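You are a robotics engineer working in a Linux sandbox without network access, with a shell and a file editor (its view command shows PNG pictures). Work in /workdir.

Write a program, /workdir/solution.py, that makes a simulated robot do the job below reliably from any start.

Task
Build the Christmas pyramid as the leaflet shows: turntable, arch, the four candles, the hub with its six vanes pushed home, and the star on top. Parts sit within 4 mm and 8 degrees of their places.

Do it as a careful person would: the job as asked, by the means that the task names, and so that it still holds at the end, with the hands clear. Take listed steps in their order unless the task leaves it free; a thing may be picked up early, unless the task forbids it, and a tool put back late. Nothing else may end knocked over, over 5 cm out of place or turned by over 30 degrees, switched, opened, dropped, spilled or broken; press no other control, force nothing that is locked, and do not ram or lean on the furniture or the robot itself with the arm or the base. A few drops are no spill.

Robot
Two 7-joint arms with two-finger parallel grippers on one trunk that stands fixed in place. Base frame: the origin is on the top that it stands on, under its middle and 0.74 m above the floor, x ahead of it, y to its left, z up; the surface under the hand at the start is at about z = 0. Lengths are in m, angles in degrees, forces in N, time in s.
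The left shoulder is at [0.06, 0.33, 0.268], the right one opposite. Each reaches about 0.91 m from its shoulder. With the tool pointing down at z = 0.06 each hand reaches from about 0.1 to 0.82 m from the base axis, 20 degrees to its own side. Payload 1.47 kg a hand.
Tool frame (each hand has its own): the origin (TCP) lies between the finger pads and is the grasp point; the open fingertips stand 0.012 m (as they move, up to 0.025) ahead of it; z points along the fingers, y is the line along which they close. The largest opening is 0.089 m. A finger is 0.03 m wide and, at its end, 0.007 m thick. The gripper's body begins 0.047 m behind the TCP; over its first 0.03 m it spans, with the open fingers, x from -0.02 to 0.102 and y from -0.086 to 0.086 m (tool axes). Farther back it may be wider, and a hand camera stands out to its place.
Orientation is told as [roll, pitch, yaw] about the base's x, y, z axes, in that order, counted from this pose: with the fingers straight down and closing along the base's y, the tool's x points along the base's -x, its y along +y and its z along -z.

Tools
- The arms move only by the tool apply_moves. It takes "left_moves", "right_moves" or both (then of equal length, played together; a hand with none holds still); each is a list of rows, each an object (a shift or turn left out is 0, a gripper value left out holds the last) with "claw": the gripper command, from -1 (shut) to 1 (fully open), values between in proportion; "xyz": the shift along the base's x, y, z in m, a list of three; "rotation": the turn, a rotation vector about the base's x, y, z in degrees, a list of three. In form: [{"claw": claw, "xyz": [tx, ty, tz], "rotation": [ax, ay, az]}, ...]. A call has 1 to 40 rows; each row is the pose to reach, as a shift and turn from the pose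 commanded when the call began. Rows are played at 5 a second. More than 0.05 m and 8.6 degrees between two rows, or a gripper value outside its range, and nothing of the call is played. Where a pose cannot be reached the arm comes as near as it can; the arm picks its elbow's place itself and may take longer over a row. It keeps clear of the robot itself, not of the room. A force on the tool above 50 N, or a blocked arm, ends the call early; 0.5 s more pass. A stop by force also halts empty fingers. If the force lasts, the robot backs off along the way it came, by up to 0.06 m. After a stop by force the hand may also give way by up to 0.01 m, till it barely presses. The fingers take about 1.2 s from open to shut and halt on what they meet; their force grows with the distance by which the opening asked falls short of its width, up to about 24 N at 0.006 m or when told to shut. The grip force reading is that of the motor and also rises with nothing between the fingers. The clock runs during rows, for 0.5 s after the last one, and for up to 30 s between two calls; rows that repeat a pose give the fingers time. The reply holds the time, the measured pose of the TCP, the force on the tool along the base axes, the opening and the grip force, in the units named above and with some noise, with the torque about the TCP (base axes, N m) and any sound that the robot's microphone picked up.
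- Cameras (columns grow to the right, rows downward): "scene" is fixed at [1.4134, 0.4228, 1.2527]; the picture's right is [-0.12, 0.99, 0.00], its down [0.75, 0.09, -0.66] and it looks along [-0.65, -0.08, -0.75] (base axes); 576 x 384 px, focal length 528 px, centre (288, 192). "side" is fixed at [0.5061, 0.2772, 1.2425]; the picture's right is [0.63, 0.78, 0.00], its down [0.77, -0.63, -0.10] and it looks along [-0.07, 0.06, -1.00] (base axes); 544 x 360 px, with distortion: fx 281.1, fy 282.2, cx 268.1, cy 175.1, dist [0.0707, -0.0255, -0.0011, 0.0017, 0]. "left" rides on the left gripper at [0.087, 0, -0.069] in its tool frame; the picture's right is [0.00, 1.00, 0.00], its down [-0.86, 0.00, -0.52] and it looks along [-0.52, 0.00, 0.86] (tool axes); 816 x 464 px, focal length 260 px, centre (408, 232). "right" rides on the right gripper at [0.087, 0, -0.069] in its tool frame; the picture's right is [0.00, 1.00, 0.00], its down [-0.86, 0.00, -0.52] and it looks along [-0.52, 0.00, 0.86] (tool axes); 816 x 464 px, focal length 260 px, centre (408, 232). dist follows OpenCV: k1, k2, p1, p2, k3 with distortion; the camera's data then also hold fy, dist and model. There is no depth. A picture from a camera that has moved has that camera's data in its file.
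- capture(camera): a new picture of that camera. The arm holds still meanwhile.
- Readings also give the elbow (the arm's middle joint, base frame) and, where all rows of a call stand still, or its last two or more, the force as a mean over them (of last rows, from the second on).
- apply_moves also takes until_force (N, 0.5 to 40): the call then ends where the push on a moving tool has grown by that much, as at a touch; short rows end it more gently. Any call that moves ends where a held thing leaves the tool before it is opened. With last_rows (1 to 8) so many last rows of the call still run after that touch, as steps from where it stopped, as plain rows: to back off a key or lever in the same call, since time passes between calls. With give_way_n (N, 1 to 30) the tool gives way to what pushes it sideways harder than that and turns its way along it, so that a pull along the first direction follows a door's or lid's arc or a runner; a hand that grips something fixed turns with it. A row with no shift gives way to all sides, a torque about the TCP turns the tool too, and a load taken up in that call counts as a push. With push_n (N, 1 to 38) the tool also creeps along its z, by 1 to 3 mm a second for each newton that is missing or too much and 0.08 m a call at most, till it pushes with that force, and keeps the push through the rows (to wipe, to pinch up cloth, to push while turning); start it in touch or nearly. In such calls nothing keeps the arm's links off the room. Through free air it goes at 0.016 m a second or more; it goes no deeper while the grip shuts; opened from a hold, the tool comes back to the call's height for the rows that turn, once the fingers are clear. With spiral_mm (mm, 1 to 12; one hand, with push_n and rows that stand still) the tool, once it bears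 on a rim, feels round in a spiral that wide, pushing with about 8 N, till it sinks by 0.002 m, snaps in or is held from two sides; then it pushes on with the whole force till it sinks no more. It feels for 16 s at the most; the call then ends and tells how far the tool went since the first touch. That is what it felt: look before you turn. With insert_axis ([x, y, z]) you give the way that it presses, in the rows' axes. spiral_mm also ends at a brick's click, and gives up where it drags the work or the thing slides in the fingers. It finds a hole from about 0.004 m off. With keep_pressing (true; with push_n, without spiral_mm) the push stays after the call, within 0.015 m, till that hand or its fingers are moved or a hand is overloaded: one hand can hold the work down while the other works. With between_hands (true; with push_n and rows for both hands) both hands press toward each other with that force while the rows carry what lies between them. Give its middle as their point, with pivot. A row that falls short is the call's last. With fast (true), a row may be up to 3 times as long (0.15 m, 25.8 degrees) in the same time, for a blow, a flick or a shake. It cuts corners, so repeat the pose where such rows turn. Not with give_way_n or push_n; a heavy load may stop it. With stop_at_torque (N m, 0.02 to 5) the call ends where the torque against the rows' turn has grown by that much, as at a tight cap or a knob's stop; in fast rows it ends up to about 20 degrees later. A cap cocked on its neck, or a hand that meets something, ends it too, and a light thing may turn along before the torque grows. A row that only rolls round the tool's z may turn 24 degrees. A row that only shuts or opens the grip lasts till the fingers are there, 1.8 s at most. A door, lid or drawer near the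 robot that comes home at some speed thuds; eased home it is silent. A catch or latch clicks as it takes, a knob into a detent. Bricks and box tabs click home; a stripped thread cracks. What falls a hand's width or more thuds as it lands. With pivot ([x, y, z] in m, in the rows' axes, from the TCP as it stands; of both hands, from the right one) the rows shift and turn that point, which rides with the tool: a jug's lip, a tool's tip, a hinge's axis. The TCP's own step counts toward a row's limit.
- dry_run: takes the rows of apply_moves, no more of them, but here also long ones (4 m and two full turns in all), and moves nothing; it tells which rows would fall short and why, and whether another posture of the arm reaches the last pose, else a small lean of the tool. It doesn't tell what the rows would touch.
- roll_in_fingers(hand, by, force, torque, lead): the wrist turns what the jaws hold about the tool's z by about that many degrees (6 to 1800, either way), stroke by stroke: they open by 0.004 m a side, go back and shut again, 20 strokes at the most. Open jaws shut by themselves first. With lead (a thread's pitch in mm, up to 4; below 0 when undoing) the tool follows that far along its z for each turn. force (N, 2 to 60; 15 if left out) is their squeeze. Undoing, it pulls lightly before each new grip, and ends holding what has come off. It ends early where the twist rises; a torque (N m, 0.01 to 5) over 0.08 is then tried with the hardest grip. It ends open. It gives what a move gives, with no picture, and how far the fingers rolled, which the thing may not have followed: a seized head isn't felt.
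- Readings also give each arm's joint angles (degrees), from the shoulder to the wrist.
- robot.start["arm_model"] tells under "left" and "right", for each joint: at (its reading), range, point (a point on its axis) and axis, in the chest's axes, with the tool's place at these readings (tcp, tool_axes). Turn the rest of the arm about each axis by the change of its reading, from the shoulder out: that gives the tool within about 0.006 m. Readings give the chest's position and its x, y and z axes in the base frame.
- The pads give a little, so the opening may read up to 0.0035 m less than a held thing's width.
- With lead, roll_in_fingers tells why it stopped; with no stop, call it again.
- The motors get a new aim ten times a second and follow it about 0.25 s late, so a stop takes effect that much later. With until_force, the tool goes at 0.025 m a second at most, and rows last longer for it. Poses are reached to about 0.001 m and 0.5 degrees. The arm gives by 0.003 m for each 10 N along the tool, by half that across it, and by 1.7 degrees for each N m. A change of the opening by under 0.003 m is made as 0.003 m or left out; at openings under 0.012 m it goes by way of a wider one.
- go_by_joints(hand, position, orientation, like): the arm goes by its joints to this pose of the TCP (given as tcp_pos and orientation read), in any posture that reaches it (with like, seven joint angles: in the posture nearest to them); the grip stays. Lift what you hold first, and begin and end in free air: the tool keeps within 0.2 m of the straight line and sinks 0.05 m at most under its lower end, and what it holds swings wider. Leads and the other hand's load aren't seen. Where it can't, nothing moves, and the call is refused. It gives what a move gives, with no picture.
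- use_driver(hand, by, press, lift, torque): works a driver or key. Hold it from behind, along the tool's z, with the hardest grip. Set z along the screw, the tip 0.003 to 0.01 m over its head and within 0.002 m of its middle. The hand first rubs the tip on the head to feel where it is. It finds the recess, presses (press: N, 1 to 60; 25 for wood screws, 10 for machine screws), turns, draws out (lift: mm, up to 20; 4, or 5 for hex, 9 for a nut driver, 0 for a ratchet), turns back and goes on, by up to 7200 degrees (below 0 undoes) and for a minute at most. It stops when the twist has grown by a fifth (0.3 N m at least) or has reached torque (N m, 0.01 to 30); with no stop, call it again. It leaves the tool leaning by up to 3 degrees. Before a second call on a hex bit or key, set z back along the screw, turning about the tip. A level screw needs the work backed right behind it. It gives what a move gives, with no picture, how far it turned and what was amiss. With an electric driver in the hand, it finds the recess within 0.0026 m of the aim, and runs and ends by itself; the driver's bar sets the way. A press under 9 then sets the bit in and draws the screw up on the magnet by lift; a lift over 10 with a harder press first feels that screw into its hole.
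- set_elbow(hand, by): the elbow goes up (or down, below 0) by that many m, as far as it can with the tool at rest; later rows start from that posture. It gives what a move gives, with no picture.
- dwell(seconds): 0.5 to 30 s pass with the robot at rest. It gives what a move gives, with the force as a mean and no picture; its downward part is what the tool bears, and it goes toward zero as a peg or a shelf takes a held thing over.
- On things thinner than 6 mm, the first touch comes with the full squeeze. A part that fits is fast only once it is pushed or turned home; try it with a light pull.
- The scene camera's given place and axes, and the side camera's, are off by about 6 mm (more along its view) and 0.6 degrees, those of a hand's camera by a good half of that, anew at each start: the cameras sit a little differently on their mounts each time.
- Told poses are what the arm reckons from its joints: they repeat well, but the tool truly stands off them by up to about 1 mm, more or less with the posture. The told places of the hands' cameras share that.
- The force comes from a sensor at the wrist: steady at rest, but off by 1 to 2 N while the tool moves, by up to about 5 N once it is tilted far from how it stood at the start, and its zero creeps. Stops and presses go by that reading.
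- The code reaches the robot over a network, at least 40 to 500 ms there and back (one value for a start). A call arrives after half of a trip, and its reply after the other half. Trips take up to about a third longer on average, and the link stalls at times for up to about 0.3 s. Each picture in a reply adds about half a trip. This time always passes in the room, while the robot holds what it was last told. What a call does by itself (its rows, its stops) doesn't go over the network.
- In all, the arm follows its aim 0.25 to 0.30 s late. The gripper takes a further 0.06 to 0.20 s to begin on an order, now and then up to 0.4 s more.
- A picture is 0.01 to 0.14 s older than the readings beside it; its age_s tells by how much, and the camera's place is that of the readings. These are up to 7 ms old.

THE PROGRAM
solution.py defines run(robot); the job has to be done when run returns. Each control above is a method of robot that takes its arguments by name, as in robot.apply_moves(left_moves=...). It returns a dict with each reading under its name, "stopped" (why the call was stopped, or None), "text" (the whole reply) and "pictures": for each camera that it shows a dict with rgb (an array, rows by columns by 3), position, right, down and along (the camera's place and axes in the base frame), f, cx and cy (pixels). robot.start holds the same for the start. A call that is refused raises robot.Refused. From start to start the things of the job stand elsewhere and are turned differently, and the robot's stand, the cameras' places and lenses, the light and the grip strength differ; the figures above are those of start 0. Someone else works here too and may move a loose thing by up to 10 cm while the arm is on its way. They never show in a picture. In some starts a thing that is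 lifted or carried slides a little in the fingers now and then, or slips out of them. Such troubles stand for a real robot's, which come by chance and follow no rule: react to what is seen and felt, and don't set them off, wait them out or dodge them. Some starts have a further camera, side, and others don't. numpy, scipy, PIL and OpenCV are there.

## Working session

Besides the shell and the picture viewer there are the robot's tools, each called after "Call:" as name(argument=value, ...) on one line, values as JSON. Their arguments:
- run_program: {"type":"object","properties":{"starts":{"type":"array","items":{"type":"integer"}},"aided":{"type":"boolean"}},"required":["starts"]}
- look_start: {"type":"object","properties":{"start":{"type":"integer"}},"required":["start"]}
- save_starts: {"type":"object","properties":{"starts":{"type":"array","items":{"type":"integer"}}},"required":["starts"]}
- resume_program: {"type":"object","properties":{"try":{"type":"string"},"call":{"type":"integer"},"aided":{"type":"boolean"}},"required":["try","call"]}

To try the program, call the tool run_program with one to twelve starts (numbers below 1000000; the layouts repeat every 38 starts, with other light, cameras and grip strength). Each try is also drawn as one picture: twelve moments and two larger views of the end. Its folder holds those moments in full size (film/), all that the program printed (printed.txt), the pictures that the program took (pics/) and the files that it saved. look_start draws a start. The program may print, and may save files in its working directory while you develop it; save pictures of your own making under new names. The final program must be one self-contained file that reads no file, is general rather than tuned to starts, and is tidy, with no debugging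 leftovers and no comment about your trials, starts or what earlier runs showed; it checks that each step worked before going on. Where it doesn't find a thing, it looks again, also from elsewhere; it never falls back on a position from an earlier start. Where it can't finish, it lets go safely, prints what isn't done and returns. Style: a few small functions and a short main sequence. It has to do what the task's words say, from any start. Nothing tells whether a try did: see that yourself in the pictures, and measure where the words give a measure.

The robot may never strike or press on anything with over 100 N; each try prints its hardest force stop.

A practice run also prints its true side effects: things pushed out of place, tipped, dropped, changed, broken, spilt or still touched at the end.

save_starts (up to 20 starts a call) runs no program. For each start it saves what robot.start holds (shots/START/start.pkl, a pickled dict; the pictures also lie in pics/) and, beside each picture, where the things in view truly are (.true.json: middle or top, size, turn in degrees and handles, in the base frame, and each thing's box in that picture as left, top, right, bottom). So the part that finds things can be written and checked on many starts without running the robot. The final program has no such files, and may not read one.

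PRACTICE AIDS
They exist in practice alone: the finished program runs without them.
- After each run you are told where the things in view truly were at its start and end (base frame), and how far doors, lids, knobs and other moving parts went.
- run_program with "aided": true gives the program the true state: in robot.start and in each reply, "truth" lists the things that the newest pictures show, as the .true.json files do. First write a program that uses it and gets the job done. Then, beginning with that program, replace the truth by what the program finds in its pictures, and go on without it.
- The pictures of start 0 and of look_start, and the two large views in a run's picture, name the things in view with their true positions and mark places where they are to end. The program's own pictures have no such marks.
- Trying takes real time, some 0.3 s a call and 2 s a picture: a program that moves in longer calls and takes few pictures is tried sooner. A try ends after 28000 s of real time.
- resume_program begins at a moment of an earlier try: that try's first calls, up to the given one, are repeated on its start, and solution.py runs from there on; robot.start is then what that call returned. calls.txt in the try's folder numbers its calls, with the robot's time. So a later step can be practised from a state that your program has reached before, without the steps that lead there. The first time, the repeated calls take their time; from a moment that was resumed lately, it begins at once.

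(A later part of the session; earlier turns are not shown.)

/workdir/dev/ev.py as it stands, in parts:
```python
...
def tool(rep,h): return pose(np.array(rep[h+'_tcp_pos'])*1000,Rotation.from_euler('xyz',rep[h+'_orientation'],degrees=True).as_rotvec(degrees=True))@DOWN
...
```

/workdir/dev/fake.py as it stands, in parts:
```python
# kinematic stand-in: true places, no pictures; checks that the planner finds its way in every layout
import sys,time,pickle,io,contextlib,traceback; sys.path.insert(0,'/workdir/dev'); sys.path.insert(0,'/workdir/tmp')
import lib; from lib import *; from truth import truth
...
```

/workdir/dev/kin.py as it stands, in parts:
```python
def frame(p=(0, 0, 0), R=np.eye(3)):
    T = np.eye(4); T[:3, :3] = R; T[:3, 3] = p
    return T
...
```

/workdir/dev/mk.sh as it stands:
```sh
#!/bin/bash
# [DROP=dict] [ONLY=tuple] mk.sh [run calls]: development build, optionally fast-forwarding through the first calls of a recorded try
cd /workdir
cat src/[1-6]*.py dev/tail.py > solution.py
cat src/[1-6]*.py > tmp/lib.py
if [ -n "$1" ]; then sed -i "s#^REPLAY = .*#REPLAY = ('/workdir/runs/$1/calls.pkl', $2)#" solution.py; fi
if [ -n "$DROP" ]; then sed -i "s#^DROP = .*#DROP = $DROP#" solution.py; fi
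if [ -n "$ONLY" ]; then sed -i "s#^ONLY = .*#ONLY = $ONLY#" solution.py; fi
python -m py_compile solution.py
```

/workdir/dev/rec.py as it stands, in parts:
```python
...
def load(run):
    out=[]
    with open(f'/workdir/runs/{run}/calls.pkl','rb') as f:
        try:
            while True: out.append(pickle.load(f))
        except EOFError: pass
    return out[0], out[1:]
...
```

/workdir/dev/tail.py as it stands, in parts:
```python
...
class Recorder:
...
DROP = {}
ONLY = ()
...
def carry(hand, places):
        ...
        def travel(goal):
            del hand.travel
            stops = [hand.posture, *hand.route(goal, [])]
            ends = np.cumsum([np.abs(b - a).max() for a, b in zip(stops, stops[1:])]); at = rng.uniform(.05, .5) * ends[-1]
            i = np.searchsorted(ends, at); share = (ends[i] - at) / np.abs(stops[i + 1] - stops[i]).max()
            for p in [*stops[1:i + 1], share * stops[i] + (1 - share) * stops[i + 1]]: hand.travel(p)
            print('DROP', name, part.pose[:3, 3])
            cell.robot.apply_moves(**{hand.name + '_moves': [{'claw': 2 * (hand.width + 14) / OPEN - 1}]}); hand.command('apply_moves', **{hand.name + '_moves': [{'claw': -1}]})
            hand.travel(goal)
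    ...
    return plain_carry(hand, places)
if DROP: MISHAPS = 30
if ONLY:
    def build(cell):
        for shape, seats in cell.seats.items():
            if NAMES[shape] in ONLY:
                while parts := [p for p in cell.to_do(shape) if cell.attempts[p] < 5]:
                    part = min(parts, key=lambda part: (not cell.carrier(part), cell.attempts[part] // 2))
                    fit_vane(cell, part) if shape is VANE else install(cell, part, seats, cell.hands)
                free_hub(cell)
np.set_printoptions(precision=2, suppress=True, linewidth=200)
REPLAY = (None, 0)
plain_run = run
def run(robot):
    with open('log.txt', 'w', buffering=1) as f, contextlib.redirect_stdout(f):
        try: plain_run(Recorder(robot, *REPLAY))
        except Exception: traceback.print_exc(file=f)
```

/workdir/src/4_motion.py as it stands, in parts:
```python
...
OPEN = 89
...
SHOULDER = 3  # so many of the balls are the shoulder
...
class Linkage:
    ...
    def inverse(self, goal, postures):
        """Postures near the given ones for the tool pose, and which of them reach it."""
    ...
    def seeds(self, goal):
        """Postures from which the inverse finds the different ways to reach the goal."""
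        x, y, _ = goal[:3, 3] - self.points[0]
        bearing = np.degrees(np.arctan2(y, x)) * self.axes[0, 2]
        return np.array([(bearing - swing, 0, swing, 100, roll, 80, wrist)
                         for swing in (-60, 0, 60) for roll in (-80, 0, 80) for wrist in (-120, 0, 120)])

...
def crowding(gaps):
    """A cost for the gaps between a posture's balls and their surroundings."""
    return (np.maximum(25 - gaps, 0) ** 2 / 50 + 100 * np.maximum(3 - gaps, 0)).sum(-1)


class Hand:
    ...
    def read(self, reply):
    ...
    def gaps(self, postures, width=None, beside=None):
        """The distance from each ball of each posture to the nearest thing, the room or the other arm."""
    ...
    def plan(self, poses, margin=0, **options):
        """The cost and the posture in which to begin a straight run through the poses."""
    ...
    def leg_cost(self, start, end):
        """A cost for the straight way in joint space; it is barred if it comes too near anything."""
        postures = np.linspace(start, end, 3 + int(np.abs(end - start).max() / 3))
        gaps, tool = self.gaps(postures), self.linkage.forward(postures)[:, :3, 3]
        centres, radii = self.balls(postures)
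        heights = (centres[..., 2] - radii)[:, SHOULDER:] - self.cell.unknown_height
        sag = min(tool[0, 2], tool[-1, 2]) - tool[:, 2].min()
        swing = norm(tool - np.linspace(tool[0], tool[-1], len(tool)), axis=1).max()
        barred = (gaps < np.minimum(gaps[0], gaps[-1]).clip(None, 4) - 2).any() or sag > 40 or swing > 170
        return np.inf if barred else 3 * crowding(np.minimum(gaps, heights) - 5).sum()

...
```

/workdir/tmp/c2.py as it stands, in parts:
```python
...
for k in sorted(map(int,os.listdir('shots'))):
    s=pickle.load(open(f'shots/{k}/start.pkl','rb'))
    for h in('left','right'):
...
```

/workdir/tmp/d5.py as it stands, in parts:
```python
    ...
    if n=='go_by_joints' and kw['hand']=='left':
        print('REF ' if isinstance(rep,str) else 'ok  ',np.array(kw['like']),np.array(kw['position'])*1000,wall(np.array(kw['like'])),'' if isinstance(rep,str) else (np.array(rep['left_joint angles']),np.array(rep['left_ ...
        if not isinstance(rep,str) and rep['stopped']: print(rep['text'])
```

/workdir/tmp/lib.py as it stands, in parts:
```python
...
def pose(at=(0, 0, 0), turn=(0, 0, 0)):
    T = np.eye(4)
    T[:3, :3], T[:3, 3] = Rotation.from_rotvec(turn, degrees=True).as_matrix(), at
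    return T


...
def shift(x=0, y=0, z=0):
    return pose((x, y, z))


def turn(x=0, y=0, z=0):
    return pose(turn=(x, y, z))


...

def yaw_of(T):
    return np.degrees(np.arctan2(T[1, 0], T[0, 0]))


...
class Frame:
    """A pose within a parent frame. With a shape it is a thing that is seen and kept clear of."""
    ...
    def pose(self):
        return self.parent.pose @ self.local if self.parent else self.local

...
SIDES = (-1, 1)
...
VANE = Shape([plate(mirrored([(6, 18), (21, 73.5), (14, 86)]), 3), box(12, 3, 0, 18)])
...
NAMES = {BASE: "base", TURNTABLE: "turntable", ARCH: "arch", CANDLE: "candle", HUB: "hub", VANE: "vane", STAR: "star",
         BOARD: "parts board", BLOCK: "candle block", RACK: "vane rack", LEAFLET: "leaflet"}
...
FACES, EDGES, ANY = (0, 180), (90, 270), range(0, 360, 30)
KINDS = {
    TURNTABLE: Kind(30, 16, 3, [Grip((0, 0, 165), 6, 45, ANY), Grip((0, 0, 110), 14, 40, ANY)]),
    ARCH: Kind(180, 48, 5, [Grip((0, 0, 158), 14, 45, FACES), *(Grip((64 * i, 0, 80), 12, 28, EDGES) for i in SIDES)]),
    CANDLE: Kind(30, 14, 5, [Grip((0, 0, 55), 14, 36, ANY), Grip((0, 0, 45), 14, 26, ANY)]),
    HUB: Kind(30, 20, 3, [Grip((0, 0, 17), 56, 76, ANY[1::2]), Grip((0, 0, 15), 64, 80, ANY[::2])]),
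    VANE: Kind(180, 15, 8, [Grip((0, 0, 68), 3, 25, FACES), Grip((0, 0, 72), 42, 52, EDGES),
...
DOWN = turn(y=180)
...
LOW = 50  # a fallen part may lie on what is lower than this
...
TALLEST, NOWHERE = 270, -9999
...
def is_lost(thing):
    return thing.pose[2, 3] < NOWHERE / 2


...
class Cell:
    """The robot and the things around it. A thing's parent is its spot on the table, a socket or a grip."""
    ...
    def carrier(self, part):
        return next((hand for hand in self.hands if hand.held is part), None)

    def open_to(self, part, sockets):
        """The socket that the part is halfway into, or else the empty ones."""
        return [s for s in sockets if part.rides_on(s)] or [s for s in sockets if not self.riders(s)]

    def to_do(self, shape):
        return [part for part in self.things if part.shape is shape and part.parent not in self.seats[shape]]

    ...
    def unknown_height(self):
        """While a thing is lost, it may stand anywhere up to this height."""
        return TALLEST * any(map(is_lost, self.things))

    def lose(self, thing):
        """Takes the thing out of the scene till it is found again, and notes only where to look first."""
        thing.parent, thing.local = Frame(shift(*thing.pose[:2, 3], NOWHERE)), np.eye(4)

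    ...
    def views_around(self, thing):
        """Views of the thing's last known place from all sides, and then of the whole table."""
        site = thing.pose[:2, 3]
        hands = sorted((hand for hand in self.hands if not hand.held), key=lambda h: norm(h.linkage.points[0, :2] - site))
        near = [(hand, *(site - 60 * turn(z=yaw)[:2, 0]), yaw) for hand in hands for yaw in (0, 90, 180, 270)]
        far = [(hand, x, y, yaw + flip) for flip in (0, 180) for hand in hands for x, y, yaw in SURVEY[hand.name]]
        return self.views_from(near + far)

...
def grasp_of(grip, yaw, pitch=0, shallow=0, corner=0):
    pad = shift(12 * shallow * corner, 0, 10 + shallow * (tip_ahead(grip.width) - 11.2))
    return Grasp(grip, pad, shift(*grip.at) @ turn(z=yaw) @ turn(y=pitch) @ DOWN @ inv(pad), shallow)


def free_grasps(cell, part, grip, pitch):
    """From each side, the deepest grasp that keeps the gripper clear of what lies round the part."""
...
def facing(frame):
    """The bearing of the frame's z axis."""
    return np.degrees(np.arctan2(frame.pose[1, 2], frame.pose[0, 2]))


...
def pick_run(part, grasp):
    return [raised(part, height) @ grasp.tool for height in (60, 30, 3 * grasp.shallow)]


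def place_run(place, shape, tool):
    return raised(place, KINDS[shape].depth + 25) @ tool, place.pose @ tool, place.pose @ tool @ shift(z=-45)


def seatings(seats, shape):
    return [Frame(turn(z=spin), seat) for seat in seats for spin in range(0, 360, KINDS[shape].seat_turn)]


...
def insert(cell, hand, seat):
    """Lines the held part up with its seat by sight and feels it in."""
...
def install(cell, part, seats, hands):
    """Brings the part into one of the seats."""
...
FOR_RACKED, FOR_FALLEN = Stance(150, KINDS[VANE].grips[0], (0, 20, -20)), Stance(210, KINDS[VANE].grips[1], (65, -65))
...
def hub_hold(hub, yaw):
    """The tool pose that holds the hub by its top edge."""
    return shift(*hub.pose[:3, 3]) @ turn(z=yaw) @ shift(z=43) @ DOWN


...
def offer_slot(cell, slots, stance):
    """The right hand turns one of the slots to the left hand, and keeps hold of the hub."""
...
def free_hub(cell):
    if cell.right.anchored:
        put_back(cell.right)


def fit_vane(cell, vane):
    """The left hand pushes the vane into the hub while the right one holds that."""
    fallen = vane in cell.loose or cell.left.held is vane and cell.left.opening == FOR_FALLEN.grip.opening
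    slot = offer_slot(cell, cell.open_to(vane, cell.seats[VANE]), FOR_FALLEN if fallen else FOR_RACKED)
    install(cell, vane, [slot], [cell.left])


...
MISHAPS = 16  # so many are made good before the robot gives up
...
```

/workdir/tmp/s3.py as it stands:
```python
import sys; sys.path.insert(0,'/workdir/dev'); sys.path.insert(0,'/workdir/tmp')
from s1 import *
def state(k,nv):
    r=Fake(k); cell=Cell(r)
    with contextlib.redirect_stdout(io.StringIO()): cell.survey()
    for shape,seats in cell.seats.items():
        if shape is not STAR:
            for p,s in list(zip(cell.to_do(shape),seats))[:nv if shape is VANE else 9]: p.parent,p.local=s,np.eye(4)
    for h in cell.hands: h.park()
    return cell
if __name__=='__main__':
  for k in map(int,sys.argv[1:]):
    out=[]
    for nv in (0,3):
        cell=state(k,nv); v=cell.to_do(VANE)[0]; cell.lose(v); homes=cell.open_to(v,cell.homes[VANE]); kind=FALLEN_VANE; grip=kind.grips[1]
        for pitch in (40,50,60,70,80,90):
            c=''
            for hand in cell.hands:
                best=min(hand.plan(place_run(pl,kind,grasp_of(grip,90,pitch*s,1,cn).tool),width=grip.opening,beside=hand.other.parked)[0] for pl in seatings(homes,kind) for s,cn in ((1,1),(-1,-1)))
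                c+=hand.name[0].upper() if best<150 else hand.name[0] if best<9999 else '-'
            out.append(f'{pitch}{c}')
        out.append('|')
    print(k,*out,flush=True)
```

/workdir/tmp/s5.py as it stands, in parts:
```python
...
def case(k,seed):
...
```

```bash
cd /workdir; for d in runs/031_*; do echo $d $(stat -c %w $d/log.txt | cut -c12-19) $(stat -c %y $d/log.txt | cut -c12-19) $(grep -E "^   \[" $d/log.txt | tail -1 | cut -c1-20); done; cat > tmp/e.py <<'E'
import sys; sys.path.insert(0,'/workdir/dev'); from ed import sub
sub(4,'''        heights = (centres[..., 2] - radii)[:, SHOULDER:] - self.cell.unknown_height
''','''        low = (centres[..., 2] - radii < self.cell.unknown_height)[1:, SHOULDER:]
        blind = (norm(np.diff(centres[:, SHOULDER:, :2], axis=0), axis=2) * low).max(1).sum()
''')
sub(4,'''3 * crowding(np.minimum(gaps, heights) - 5).sum()''','''3 * crowding(gaps - 5).sum() + 30 * blind''')
sub(5,'''        """While a thing is lost, it may stand anywhere up to this height."""
        return TALLEST * any(map(is_lost, self.things))
''','''        """The things that are lost may stand anywhere up to this height."""
        return min(TALLEST, max(is_lost(thing) * (2 * thing.shape.radius + LOW) for thing in self.things))
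''')
sub(5,'''        near = [(hand, *(site - 60 * turn(z=yaw)[:2, 0]), yaw) for hand in hands for yaw in (0, 90, 180, 270)]
''','''        yaws = lambda hand: bearing_of(site - hand.linkage.points[0, :2]) + np.arange(45, 360, 90)
        near = [(hand, *(site - 60 * turn(z=yaw)[:2, 0]), yaw) for hand in hands for yaw in yaws(hand)]
''')
sub(1,'''def yaw_of(T):
    return np.degrees(np.arctan2(T[1, 0], T[0, 0]))
''','''def bearing_of(v):
    return np.degrees(np.arctan2(v[1], v[0]))


def yaw_of(T):
    return bearing_of(T[:, 0])
''')
sub(4,'''        x, y, _ = goal[:3, 3] - self.points[0]
        bearing = np.degrees(np.arctan2(y, x)) * self.axes[0, 2]
''','''        bearing = bearing_of(goal[:3, 3] - self.points[0]) * self.axes[0, 2]
''')
sub(6,'''    return np.degrees(np.arctan2(frame.pose[1, 2], frame.pose[0, 2]))
''','''    return bearing_of(frame.pose[:, 2])
''')
s=open('/workdir/dev/tail.py').read()
s=s.replace("at = rng.uniform(.05, .5) * ends[-1]","at = max(0, rng.uniform(-.25, .35)) * ends[-1]")
s=s.replace("for p in [*stops[1:i + 1], share * stops[i] + (1 - share) * stops[i + 1]]: hand.travel(p)","for p in [*stops[1:i + 1], share * stops[i] + (1 - share) * stops[i + 1]] if at else (): hand.travel(p)")
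open('/workdir/dev/tail.py','w').write(s)
E
python tmp/e.py; dev/mk.sh; OMP_NUM_THREADS=1 python dev/fake.py -v 10 2>&1 | head -24 | cut -c1-120; cat tmp/s5.py
```

```text
runs/031_start137 23:30:50 00:07:32 [525 2202s/4.1] g
runs/031_start214 23:30:49 23:56:24 [425 1535s/2.0] g
runs/031_start219 23:30:13 00:02:01 [437 1908s/1.7] g
runs/031_start230 23:30:16 23:56:22 [413 1566s/2.2] g
runs/031_start238 23:30:16 23:56:53 [416 1597s/2.5] g
runs/031_start31 23:30:16 23:33:09 [60 173s/4.8] go_
     go right [  42.   19.    5.   78.   -2.   83. -132.] [455.1  83.4 313.5]
     go right [ -10.  -30.    0.  118.    0.   92. -120.] [ 369.5 -384.9  390.8]
     go left [-39. -18.  24. 118.   7.  78. 153.] [450. 400. 320.]
     go left [ -1. -12.  -1. 114.  -0.  77.  79.] [480. 340. 320.]
     go left [ -8. -41.  17. 135.  11.  85.  14.] [330. 250. 320.]
     go left [ -1. -13.   1. 116.   0.  77. -80.] [470. 330. 320.]
     go left [-35. -30.   0. 118.   0.  92. -80.] [317.6 510.3 390.8]
     go right [ 47.   5.   0.  96.   0.  79. 127.] [400.  40. 320.]
     go right [ 47. -26.  -1. 127.  -0.  79.  86.] [300. -80. 320.]
     go right [ 49. -16.  -0. 118.  -0.  78.  29.] [320. -30. 320.]
===== turntable
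choose turntable left 99 pitch 10 grip 0 pad [ 0. 10.] 74
     go right [-10. -30.   0. 118.   0.  92.  29.] [ 369.6 -384.7  390.8]
     go left [ 83. -30.   0. 118.   0.  92. -23.] [ 95.9  17.5 390.8]
     go left [110. -69. -19. 146. -22. 111. -23.] [145.9 207.3 303.7]
     go left [107. -77. -23. 159. -27. 106. -23.] [152.1 217.5 234.8]
     go left [111. -65. -17. 134. -20. 119. -24.] [152.  217.5 365.8]
     go left [ 81. -30.   0. 118.   0.  92. -23.] [109.5  19.3 390.8]
     go left [ 15. -14.  -0. 129.   0.  76.   0.] [401.7 236.5 237.9]
   watch 58 13
     go right [ 55.   5.  -1. 120.  11.  38. 151.] [369.6 123.6 211.4]
   off [ 0.  0. 41.] [-0. -0.  0.] slip [ 0.  0. 10.] [0. 0. 0.]
   off [ 0. -0. 21.] [-0. -0.  0.] slip [ 0.  0. 10.] [0. 0. 0.]
   height [ 0.  -0.  -1.5]
import sys; sys.path.insert(0,'/workdir/dev'); sys.path.insert(0,'/workdir/tmp')
from s3 import *
def case(k,seed):
    rng=np.random.default_rng(seed); nv=rng.integers(0,6)
    cell=state(k,nv); v=cell.to_do(VANE)[0]; rack=v.holder; cell.lose(v)
    scene=[t for t in cell.things if not is_lost(t)]; corner=np.array([-200,-500])
    heights=paint_tops(np.zeros((2000,2000),np.float32),scene,lambda p:p[:,:2]-corner,LOW)
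    while True:
        u=rng.uniform(); c=(1-u)*rack.pose[:2,3]+u*np.array([460,400])+rng.normal(0,45,2)
        T=sunk(VANE,turn(z=rng.uniform(0,360))@turn(x=90)@shift(z=-50),c[None],lambda p:sample(heights,p-corner))[0]
        pts=apply(T,VANE.points); pts[:,2]+=1
        if cell.distance(pts).min()>-.5: break
    v.parent=Frame(shift(*c)); v.local=inv(v.parent.pose)@T
    return cell,v,f'{k}/{seed} nv{nv} at {c.round()} z{apply(T,[VANE.centre])[0,2]:.0f} tilt{tilt_of(T):.0f} roll{np.degrees(np.arcsin(T[2,0])):.0f}'
if __name__=='__main__':
  for seed in range(int(sys.argv[1]),int(sys.argv[2])):
    cell,v,info=case(seed%38,seed); out=io.StringIO(); res='ok'; t=time.time()
    with contextlib.redirect_stdout(out):
        for _ in range(2):
            try: fit_vane(cell,v); break
            except Missing as e:
                spot=v.parent.pose; v.parent=Frame(spot); v.local=turn(z=90)@shift(z=1.5)@turn(x=90)@shift(z=-43); res=f'laid {spot[:2,3].round()} {facing(v)-yaw_of(spot):.0f}'
            except Trouble as e: res+=' FAIL '+str(e); break
        else: res+=' FAIL again'
    print(info,res,[l[12:] for l in out.getvalue().split('\n') if l.startswith('choose')],set(cell.robot.worst) or '',f'{time.time()-t:.0f}s',flush=True)
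```

```bash
cd /workdir; cat tmp/s3.py; export OMP_NUM_THREADS=1; sed -i "s/^if __name__=='__main__':/def drag_(cell,part): raise Trouble('drag')\nlib.drag=drag_\nif __name__=='__main__':/" tmp/s5.py; (timeout 560 python tmp/s5.py 0 14 > tmp/f1.txt 2>&1 & timeout 560 python tmp/s5.py 14 28 > tmp/f2.txt 2>&1; wait); cat tmp/f1.txt tmp/f2.txt | sed -E 's/ pad \[[^]]*\] [0-9]+//g' | cut -c1-210
```

```text
import sys; sys.path.insert(0,'/workdir/dev'); sys.path.insert(0,'/workdir/tmp')
from s1 import *
def state(k,nv):
    r=Fake(k); cell=Cell(r)
    with contextlib.redirect_stdout(io.StringIO()): cell.survey()
    for shape,seats in cell.seats.items():
        if shape is not STAR:
            for p,s in list(zip(cell.to_do(shape),seats))[:nv if shape is VANE else 9]: p.parent,p.local=s,np.eye(4)
    for h in cell.hands: h.park()
    return cell
if __name__=='__main__':
  for k in map(int,sys.argv[1:]):
    out=[]
    for nv in (0,3):
        cell=state(k,nv); v=cell.to_do(VANE)[0]; cell.lose(v); homes=cell.open_to(v,cell.homes[VANE]); kind=FALLEN_VANE; grip=kind.grips[1]
        for pitch in (40,50,60,70,80,90):
            c=''
            for hand in cell.hands:
                best=min(hand.plan(place_run(pl,kind,grasp_of(grip,90,pitch*s,1,cn).tool),width=grip.opening,beside=hand.other.parked)[0] for pl in seatings(homes,kind) for s,cn in ((1,1),(-1,-1)))
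                c+=hand.name[0].upper() if best<150 else hand.name[0] if best<9999 else '-'
            out.append(f'{pitch}{c}')
        out.append('|')
    print(k,*out,flush=True)
0/0 nv5 at [446. 398.] z2 tilt90 roll0 laid [740. 512.] 0 ['left 346 pitch 90 grip 1', 'left 401 pitch 50 grip 1']  14s
1/1 nv2 at [486. 339.] z14 tilt105 roll6 ok ['left 478 pitch 70 grip 1']  4s
2/2 nv5 at [593. 268.] z2 tilt90 roll0 laid [460. 552.] 0 ['left 563 pitch 110 grip 2', 'left 385 pitch 40 grip 1']  15s
3/3 nv4 at [493. 342.] z20 tilt115 roll5 laid [620. 552.] 0 FAIL again ['left 464 pitch 110 grip 1', 'left 333 pitch 90 grip 1']  21s
4/4 nv4 at [648. 431.] z18 tilt112 roll-2 laid [660. 592.] 0 FAIL again ['left 328 pitch 100 grip 1', 'left 342 pitch 90 grip 1']  19s
5/5 nv4 at [478. 405.] z15 tilt72 roll2 ok ['left 394 pitch 70 grip 1']  5s
6/6 nv2 at [455. 349.] z2 tilt90 roll0 ok FAIL drag []  11s
7/7 nv5 at [472. 352.] z14 tilt103 roll12 ok ['left 519 pitch 70 grip 1']  4s
8/8 nv4 at [401. 384.] z10 tilt101 roll-0 laid [660. 592.] 0 ['left 464 pitch 110 grip 1', 'left 416 pitch 50 grip 1']  14s
9/9 nv2 at [509. 396.] z10 tilt94 roll-17 laid [780. 592.] 0 ['left 551 pitch 70 grip 2', 'left 397 pitch 40 grip 1']  15s
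10/10 nv4 at [600. 404.] z20 tilt115 roll-6 laid [700. 552.] 0 ['left 451 pitch 100 grip 1', 'left 428 pitch 70 grip 1']  15s
11/11 nv0 at [503. 395.] z21 tilt115 roll-0 laid [820. 552.] 0 ['left 332 pitch 100 grip 1', 'left 395 pitch 40 grip 1']  13s
12/12 nv3 at [504. 428.] z10 tilt87 roll-22 laid [580. 632.] -0 ['left 527 pitch 60 grip 2', 'left 408 pitch 70 grip 1']  13s
13/13 nv5 at [526. 395.] z8 tilt97 roll4 laid [380. 592.] 0 ['left 336 pitch 100 grip 1', 'left 408 pitch 70 grip 1']  17s
14/14 nv0 at [552. 235.] z2 tilt90 roll0 laid [420. 432.] -0 FAIL again ['left 359 pitch 90 grip 1', 'left 364 pitch 90 grip 1']  20s
15/15 nv5 at [436. 353.] z15 tilt108 roll-0 laid [740. 552.] 0 ['left 384 pitch 110 grip 1', 'left 411 pitch 70 grip 1']  13s
16/16 nv3 at [629. 287.] z22 tilt108 roll1 laid [540. 592.] -0 ['left 352 pitch 100 grip 1', 'left 402 pitch 70 grip 1']  14s
17/17 nv4 at [621. 308.] z14 tilt90 roll0 ok ['left 466 pitch 70 grip 1']  4s
18/18 nv5 at [538. 338.] z10 tilt93 roll16 laid [740. 512.] 0 ['left 643 pitch 80 grip 2', 'left 396 pitch 50 grip 1']  13s
19/19 nv3 at [496. 371.] z27 tilt102 roll13 ok ['left 444 pitch 60 grip 1']  4s
20/20 nv5 at [654. 381.] z2 tilt90 roll0 ok FAIL drag []  8s
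21/21 nv1 at [472. 460.] z19 tilt67 roll10 ok ['left 335 pitch 70 grip 1']  4s
22/22 nv4 at [554. 362.] z11 tilt84 roll-23 ok ['left 464 pitch 60 grip 1']  4s
23/23 nv0 at [524. 248.] z11 tilt101 roll2 laid [740. 472.] 0 ['left 405 pitch 100 grip 1', 'left 396 pitch 50 grip 1']  14s
24/24 nv2 at [534. 356.] z2 tilt90 roll0 ok FAIL drag []  11s
25/25 nv3 at [620. 318.] z17 tilt92 roll-29 laid [620. 552.] -0 ['left 625 pitch 70 grip 2', 'left 408 pitch 70 grip 1']  13s
26/26 nv5 at [672. 432.] z12 tilt94 roll10 ok ['left 446 pitch 50 grip 1']  4s
27/27 nv0 at [494. 432.] z6 tilt87 roll-18 ok FAIL drag []  8s
```

```bash
cd /workdir; cat > tmp/s6.py <<'E'
from s5 import *
for seed in map(int,sys.argv[1:]):
    cell,v,info=case(seed%38,seed)
    with contextlib.redirect_stdout(io.StringIO()):
        try: fit_vane(cell,v)
        except Missing: spot=v.parent.pose; v.parent=Frame(spot); v.local=turn(z=90)@shift(z=1.5)@turn(x=90)@shift(z=-43)
        slot=offer_slot(cell,cell.open_to(v,cell.seats[VANE]),FOR_FALLEN)
    print(info,spot[:2,3],yaw_of(spot),'slot',facing(slot)); h=cell.left; grip=KINDS[VANE].grips[1]
    for p in (30,40,50,60,70,80):
        print(p,[(g.shallow,round(min(9999,h.plan(pick_run(v,g),width=52)[0])),[round(min(9999,h.plan(place_run(pl,VANE,g.tool),4,width=52)[0])) for pl in seatings([slot],VANE)]) for g in free_grasps(cell,v,grip,p)])
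E
OMP_NUM_THREADS=1 python tmp/s6.py 3 4 14
```

```text
3/3 nv4 at [493. 342.] z20 tilt115 roll5 [620. 552.] 135.0 slot 84.99496054247018
30 []
40 []
50 []
60 [(1, 34, [9999, 9999])]
70 [(1, 31, [9999, 9999])]
80 [(1, 71, [9999, 9999]), (1, 29, [9999, 9999])]
4/4 nv4 at [648. 431.] z18 tilt112 roll-2 [660. 592.] 135.0 slot 84.9952536267438
30 []
40 []
50 [(1, 9999, [9999, 11])]
60 [(1, 33, [9999, 9999])]
70 [(1, 32, [9999, 9999])]
80 [(1, 42, [9999, 9999]), (1, 31, [9999, 9999])]
14/14 nv0 at [552. 235.] z2 tilt90 roll0 [420. 432.] 89.99999999999999 slot 84.99500255206185
30 []
40 []
50 []
60 [(1, 32, [9999, 9999])]
70 [(1, 29, [9999, 9999])]
80 [(1, 30, [9999, 9999])]
```

```bash
cd /workdir; cat > tmp/s7.py <<'E'
from s5 import *
for k,nv in ((14,0),(3,4),(23,5),(5,2)):
    cell=state(k,nv); v=cell.to_do(VANE)[0]; cell.lose(v); slot=cell.open_to(v,cell.seats[VANE])[0]; hub=slot.holder; grip=KINDS[VANE].grips[1]
    for aside in (180,210,240):
      out=[]
      for b in range(0,91,15):
        hub.local=hub.local@turn(z=b-facing(slot))
        holding,posture=cell.right.plan([hub_hold(hub,b+aside-s) for s in (0,30,60)],width=76,beside=cell.left.parked)
        s=''
        for p in (40,50,60,70,80):
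            c=min(cell.left.plan(place_run(slot,VANE,grasp_of(grip,y,p*sg,1,-sg).tool),4,width=52,beside=posture)[0] for y in EDGES for sg in SIDES) if holding<9999 else np.inf
            s+='#' if c<100 else '+' if c<9999 else '-'
        out.append(f'{b}:{s}/{min(holding,999):.0f}')
      print(k,nv,aside,*out,flush=True)
E
OMP_NUM_THREADS=1 python tmp/s7.py; python - <<'E'
import sys; sys.path.insert(0,'/workdir/tmp'); from lib import *
for sg in SIDES:
  for c in SIDES:
    g=grasp_of(KINDS[VANE].grips[1],90,60*sg,1,c); print(sg,c,g.tool[:3,3].round(1))
E
```

```text
14 0 180 0:-----/80 15:-----/80 30:--#--/80 45:###--/80 60:###--/80 75:###--/81 90:###--/81
14 0 210 0:-----/73 15:-----/73 30:--##-/73 45:#####/74 60:#####/74 75:#####/73 90:#####/75
14 0 240 0:-----/80 15:-----/81 30:---#-/81 45:#####/80 60:#####/82 75:#####/83 90:#####/85
3 4 180 0:-----/83 15:-----/83 30:#-#--/83 45:###--/83 60:###--/83 75:###--/84 90:###--/84
3 4 210 0:-----/82 15:-----/83 30:#-##-/82 45:#####/83 60:#####/83 75:#####/83 90:#####/84
3 4 240 0:-----/90 15:-----/90 30:#--#-/90 45:#####/90 60:#####/91 75:#####/93 90:#####/94
23 5 180 0:-----/89 15:--#--/89 30:###--/89 45:###--/89 60:###--/89 75:###--/89 90:###--/89
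23 5 210 0:-----/84 15:--#--/84 30:####-/84 45:#####/84 60:#####/83 75:#####/84 90:#####/86
23 5 240 0:-----/86 15:--#--/86 30:####-/85 45:#####/86 60:#####/88 75:#####/89 90:#####/90
5 2 180 0:-----/87 15:-----/87 30:--#--/87 45:###--/87 60:###--/87 75:###--/87 90:###--/87
5 2 210 0:-----/81 15:-----/81 30:--##-/81 45:#####/82 60:#####/82 75:#####/81 90:#####/82
5 2 240 0:-----/83 15:-----/84 30:---#-/84 45:#####/83 60:#####/84 75:#####/86 90:#####/88
-1 -1 [ -0.  -25.4  72.8]
-1 1 [ -0.  -13.4  93.6]
1 -1 [ 0.  13.4 93.6]
1 1 [ 0.  25.4 72.8]
```

```bash
cd /workdir; sed -i 's/p\*sg,1,-sg/p*sg,1,sg/; s/(180,210,240)/(210,240,270)/; s/range(0,91,15)/range(15,91,15)/' tmp/s7.py; OMP_NUM_THREADS=1 python tmp/s7.py
```

```text
14 0 210 15:-----/73 30:--#--/73 45:####-/74 60:####-/74 75:####-/73 90:####-/75
14 0 240 15:-----/81 30:-----/81 45:###--/80 60:###--/82 75:###--/83 90:###--/85
14 0 270 15:-----/78 30:-----/79 45:###--/81 60:###--/82 75:###--/84 90:###--/86
3 4 210 15:-----/83 30:--#--/82 45:####-/83 60:####-/83 75:####-/83 90:####-/84
3 4 240 15:-----/90 30:-----/90 45:###--/90 60:###--/91 75:###--/93 90:###--/94
3 4 270 15:-----/83 30:-----/85 45:###--/86 60:###--/88 75:###--/90 90:###--/91
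23 5 210 15:-----/84 30:####-/84 45:####-/84 60:####-/83 75:####-/84 90:####-/86
23 5 240 15:-----/86 30:###--/85 45:###--/86 60:###--/88 75:###--/89 90:###--/90
23 5 270 15:-----/78 30:###--/80 45:###--/81 60:###--/83 75:###--/84 90:###--/86
5 2 210 15:-----/81 30:--#--/81 45:####-/82 60:####-/82 75:####-/81 90:####-/82
5 2 240 15:-----/84 30:-----/84 45:###--/83 60:###--/84 75:###--/86 90:###--/88
5 2 270 15:-----/75 30:-----/77 45:###--/78 60:###--/80 75:###--/82 90:###--/83
```

```bash
cd /workdir; cat >> tmp/s6.py <<'E'
    print('right',cell.right.posture,yaw_of(cell.right.tool.pose@DOWN),cell.right.width)
    for g in free_grasps(cell,v,grip,60):
      print(g.pad[:3,3],g.tool[:3,3])
      for pl in seatings([slot],VANE):
        run=place_run(pl,VANE,g.tool); P,ok=h.linkage.inverse(run[0],[h.posture,*h.linkage.seeds(run[0])]); P=P[ok]
        for T in run:
            if not len(P): break
            P,ok=h.linkage.inverse(T,P); G=h.gaps(P,width=52); i=(G.min(1)-999*~ok).argmax(); print('  ',ok.sum(),P[i].round(),G[i].min().round(1),G[i].argmin()+3)
E
OMP_NUM_THREADS=1 python tmp/s6.py 14 | tail -9
```

```text
80 [(1, 30, [9999, 9999])]
right [ 57.3  42.4   3.3  54.   -2.2  83.6 -55. ] -65.00507996642425 56.0
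[-12.    0.   22.4] [ 0.  25.4 72.8]
   18 [-13.  57. -29. 136.  85. 160.  40.] -30.2 15
   18 [ -9.  56. -26. 140.  87. 158.  36.] -30.2 15
   18 [-13.  64. -27. 133.  78. 160.  27.] -62.1 15
   19 [-69.  24.  61. 104.   5. 102. -89.] 22.5 19
   19 [-27.  11.  16. 107.  18. 102. -98.] -7.1 19
   19 [  -8.   15.   -7.   95.   20.  110. -101.] 32.7 37
```

```bash
cd /workdir; cat > tmp/e.py <<'E'
import sys; sys.path.insert(0,'/workdir/dev'); from ed import sub
sub(6,'''                cost, _ = cell.left.plan([spot @ shift(z=30) @ turn(y=35) @ DOWN], width=OPEN, beside=cell.right.waiting)
''','''                leaning = [spot @ shift(50, 0, z) @ turn(y=50) @ DOWN for z in (90, 45)]
                cost, _ = cell.left.plan(leaning, width=60, beside=cell.right.waiting)
''')
E
python tmp/e.py; dev/mk.sh; export OMP_NUM_THREADS=1; (timeout 560 python tmp/s5.py 0 15 > tmp/f1.txt 2>&1 & timeout 560 python tmp/s5.py 28 44 > tmp/f2.txt 2>&1; wait); cat tmp/f1.txt tmp/f2.txt | sed -E 's/ pad \[[^]]*\] [0-9]+//g; s/left //g; s/pitch /p/g; s/ grip /g/g' | cut -c1-150
```

```text
0/0 nv5 at [446. 398.] z2 tilt90 roll0 laid [780. 592.] 0 ['435 p80g1', '395 p40g1']  15s
1/1 nv2 at [486. 339.] z14 tilt105 roll6 ok ['478 p70g1']  3s
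2/2 nv5 at [593. 268.] z2 tilt90 roll0 laid [460. 552.] 0 ['563 p110g2', '385 p40g1']  17s
3/3 nv4 at [493. 342.] z20 tilt115 roll5 laid [700. 512.] 0 ['468 p110g1', '388 p40g1']  15s
4/4 nv4 at [648. 431.] z18 tilt112 roll-2 laid [580. 232.] -0 ['327 p100g1', '381 p40g1']  13s
5/5 nv4 at [478. 405.] z15 tilt72 roll2 ok ['394 p70g1']  4s
6/6 nv2 at [455. 349.] z2 tilt90 roll0 ok FAIL drag []  12s
7/7 nv5 at [472. 352.] z14 tilt103 roll12 ok ['519 p70g1']  4s
8/8 nv4 at [401. 384.] z10 tilt101 roll-0 laid [660. 672.] 0 ['486 p100g1', '390 p40g1']  14s
9/9 nv2 at [509. 396.] z10 tilt94 roll-17 laid [820. 472.] 0 ['552 p70g2', '383 p40g1']  14s
10/10 nv4 at [600. 404.] z20 tilt115 roll-6 laid [580. 232.] -0 ['453 p100g1', '384 p40g1']  15s
11/11 nv0 at [503. 395.] z21 tilt115 roll-0 laid [700. 632.] 0 ['333 p100g1', '397 p40g1']  13s
12/12 nv3 at [504. 428.] z10 tilt87 roll-22 laid [740. 552.] 0 ['528 p60g2', '408 p70g1']  14s
13/13 nv5 at [526. 395.] z8 tilt97 roll4 laid [420. 552.] -0 ['333 p100g1', '413 p40g1']  21s
14/14 nv0 at [552. 235.] z2 tilt90 roll0 laid [740. 512.] 0 ['365 p90g1', '390 p40g1']  15s
28/28 nv3 at [470. 368.] z4 tilt90 roll0 laid [700. 512.] 0 ['434 p100g1', '384 p40g1']  13s
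29/29 nv5 at [535. 377.] z22 tilt101 roll0 ok ['499 p70g1']  4s
30/30 nv0 at [562. 350.] z2 tilt90 roll0 laid [660. 472.] 0 ['337 p90g1', '390 p40g1']  17s
31/31 nv3 at [676. 244.] z18 tilt80 roll-21 ok FAIL drag []  10s
32/32 nv5 at [559. 415.] z21 tilt91 roll-18 laid [860. 512.] 0 ['672 p30g2', '390 p40g1']  14s
33/33 nv5 at [573. 386.] z10 tilt101 roll-3 ok ['396 p50g1']  4s
34/34 nv0 at [600. 416.] z14 tilt90 roll0 ok ['513 p40g1']  3s
35/35 nv0 at [600. 393.] z14 tilt77 roll20 ok FAIL drag []  11s
36/36 nv2 at [556. 368.] z9 tilt82 roll-16 ok FAIL drag []  9s
37/37 nv0 at [467. 416.] z15 tilt75 roll-24 ok ['313 p70g1']  4s
0/38 nv1 at [651. 360.] z14 tilt90 roll0 ok FAIL drag []  11s
1/39 nv5 at [570. 339.] z2 tilt90 roll0 ok ['396 p50g1']  3s
2/40 nv3 at [459. 460.] z10 tilt101 roll-2 ok ['399 p50g1']  3s
3/41 nv3 at [511. 403.] z11 tilt98 roll16 laid [740. 512.] 0 ['591 p60g2', '382 p40g1']  14s
4/42 nv0 at [624. 443.] z11 tilt83 roll-4 laid [700. 632.] 0 ['581 p70g2', '397 p40g1']  13s
5/43 nv3 at [579. 292.] z24 tilt99 roll15 laid [420. 512.] -0 ['536 p90g2', '387 p40g1']  18s
```

```bash
cd /workdir; python - <<'E'
s=open('dev/tail.py').read()
s=s.replace("""if DROP: MISHAPS = 30
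if ONLY:
    def build(cell):
        for shape, seats in cell.seats.items():
            if NAMES[shape] in ONLY:
                while parts := [p for p in cell.to_do(shape) if cell.attempts[p] < 5]:
                    part = min(parts, key=lambda part: (not cell.carrier(part), cell.attempts[part] // 2))
                    fit_vane(cell, part) if shape is VANE else install(cell, part, seats, cell.hands)
                free_hub(cell)
""","""if DROP: MISHAPS = 30
plain_to_do = Cell.to_do
Cell.to_do = lambda cell, shape: [p for p in plain_to_do(cell, shape) if not ONLY or NAMES[shape] in ONLY and cell.attempts[p] < 7]
""")
s=s.replace("""def run(robot):
""","""def run(robot):
    global DROP, ONLY
    if DROP == 'mixed':
        start = Recorder(None, *REPLAY).start if REPLAY[0] else robot.start
        if int(start['left_joint angles'][0] * 10) % 2: DROP, ONLY = {'vane': 4}, tuple(NAMES.values())
        else: DROP, ONLY = dict(turntable=1, arch=1, candle=2, hub=1, star=1), ('turntable', 'arch', 'candle', 'hub', 'star')
""")
open('dev/tail.py','w').write(s)
import pickle
print([(k,int(pickle.load(open(f'shots/{k}/start.pkl','rb'))['left_joint angles'][0]*10)%2) for k in range(1000,1030)])
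E
DROP="'mixed'" dev/mk.sh
```

```text
[(1000, 1), (1001, 1), (1002, 1), (1003, 0), (1004, 1), (1005, 0), (1006, 0), (1007, 1), (1008, 0), (1009, 0), (1010, 0), (1011, 1), (1012, 0), (1013, 0), (1014, 0), (1015, 0), (1016, 1), (1017, 1), (1018, 1), (1019, 0), (1020, 0), (1021, 1), (1022, 1), (1023, 1), (1024, 1), (1025, 0), (1026, 0), (1027, 0), (1028, 0), (1029, 0)]
```

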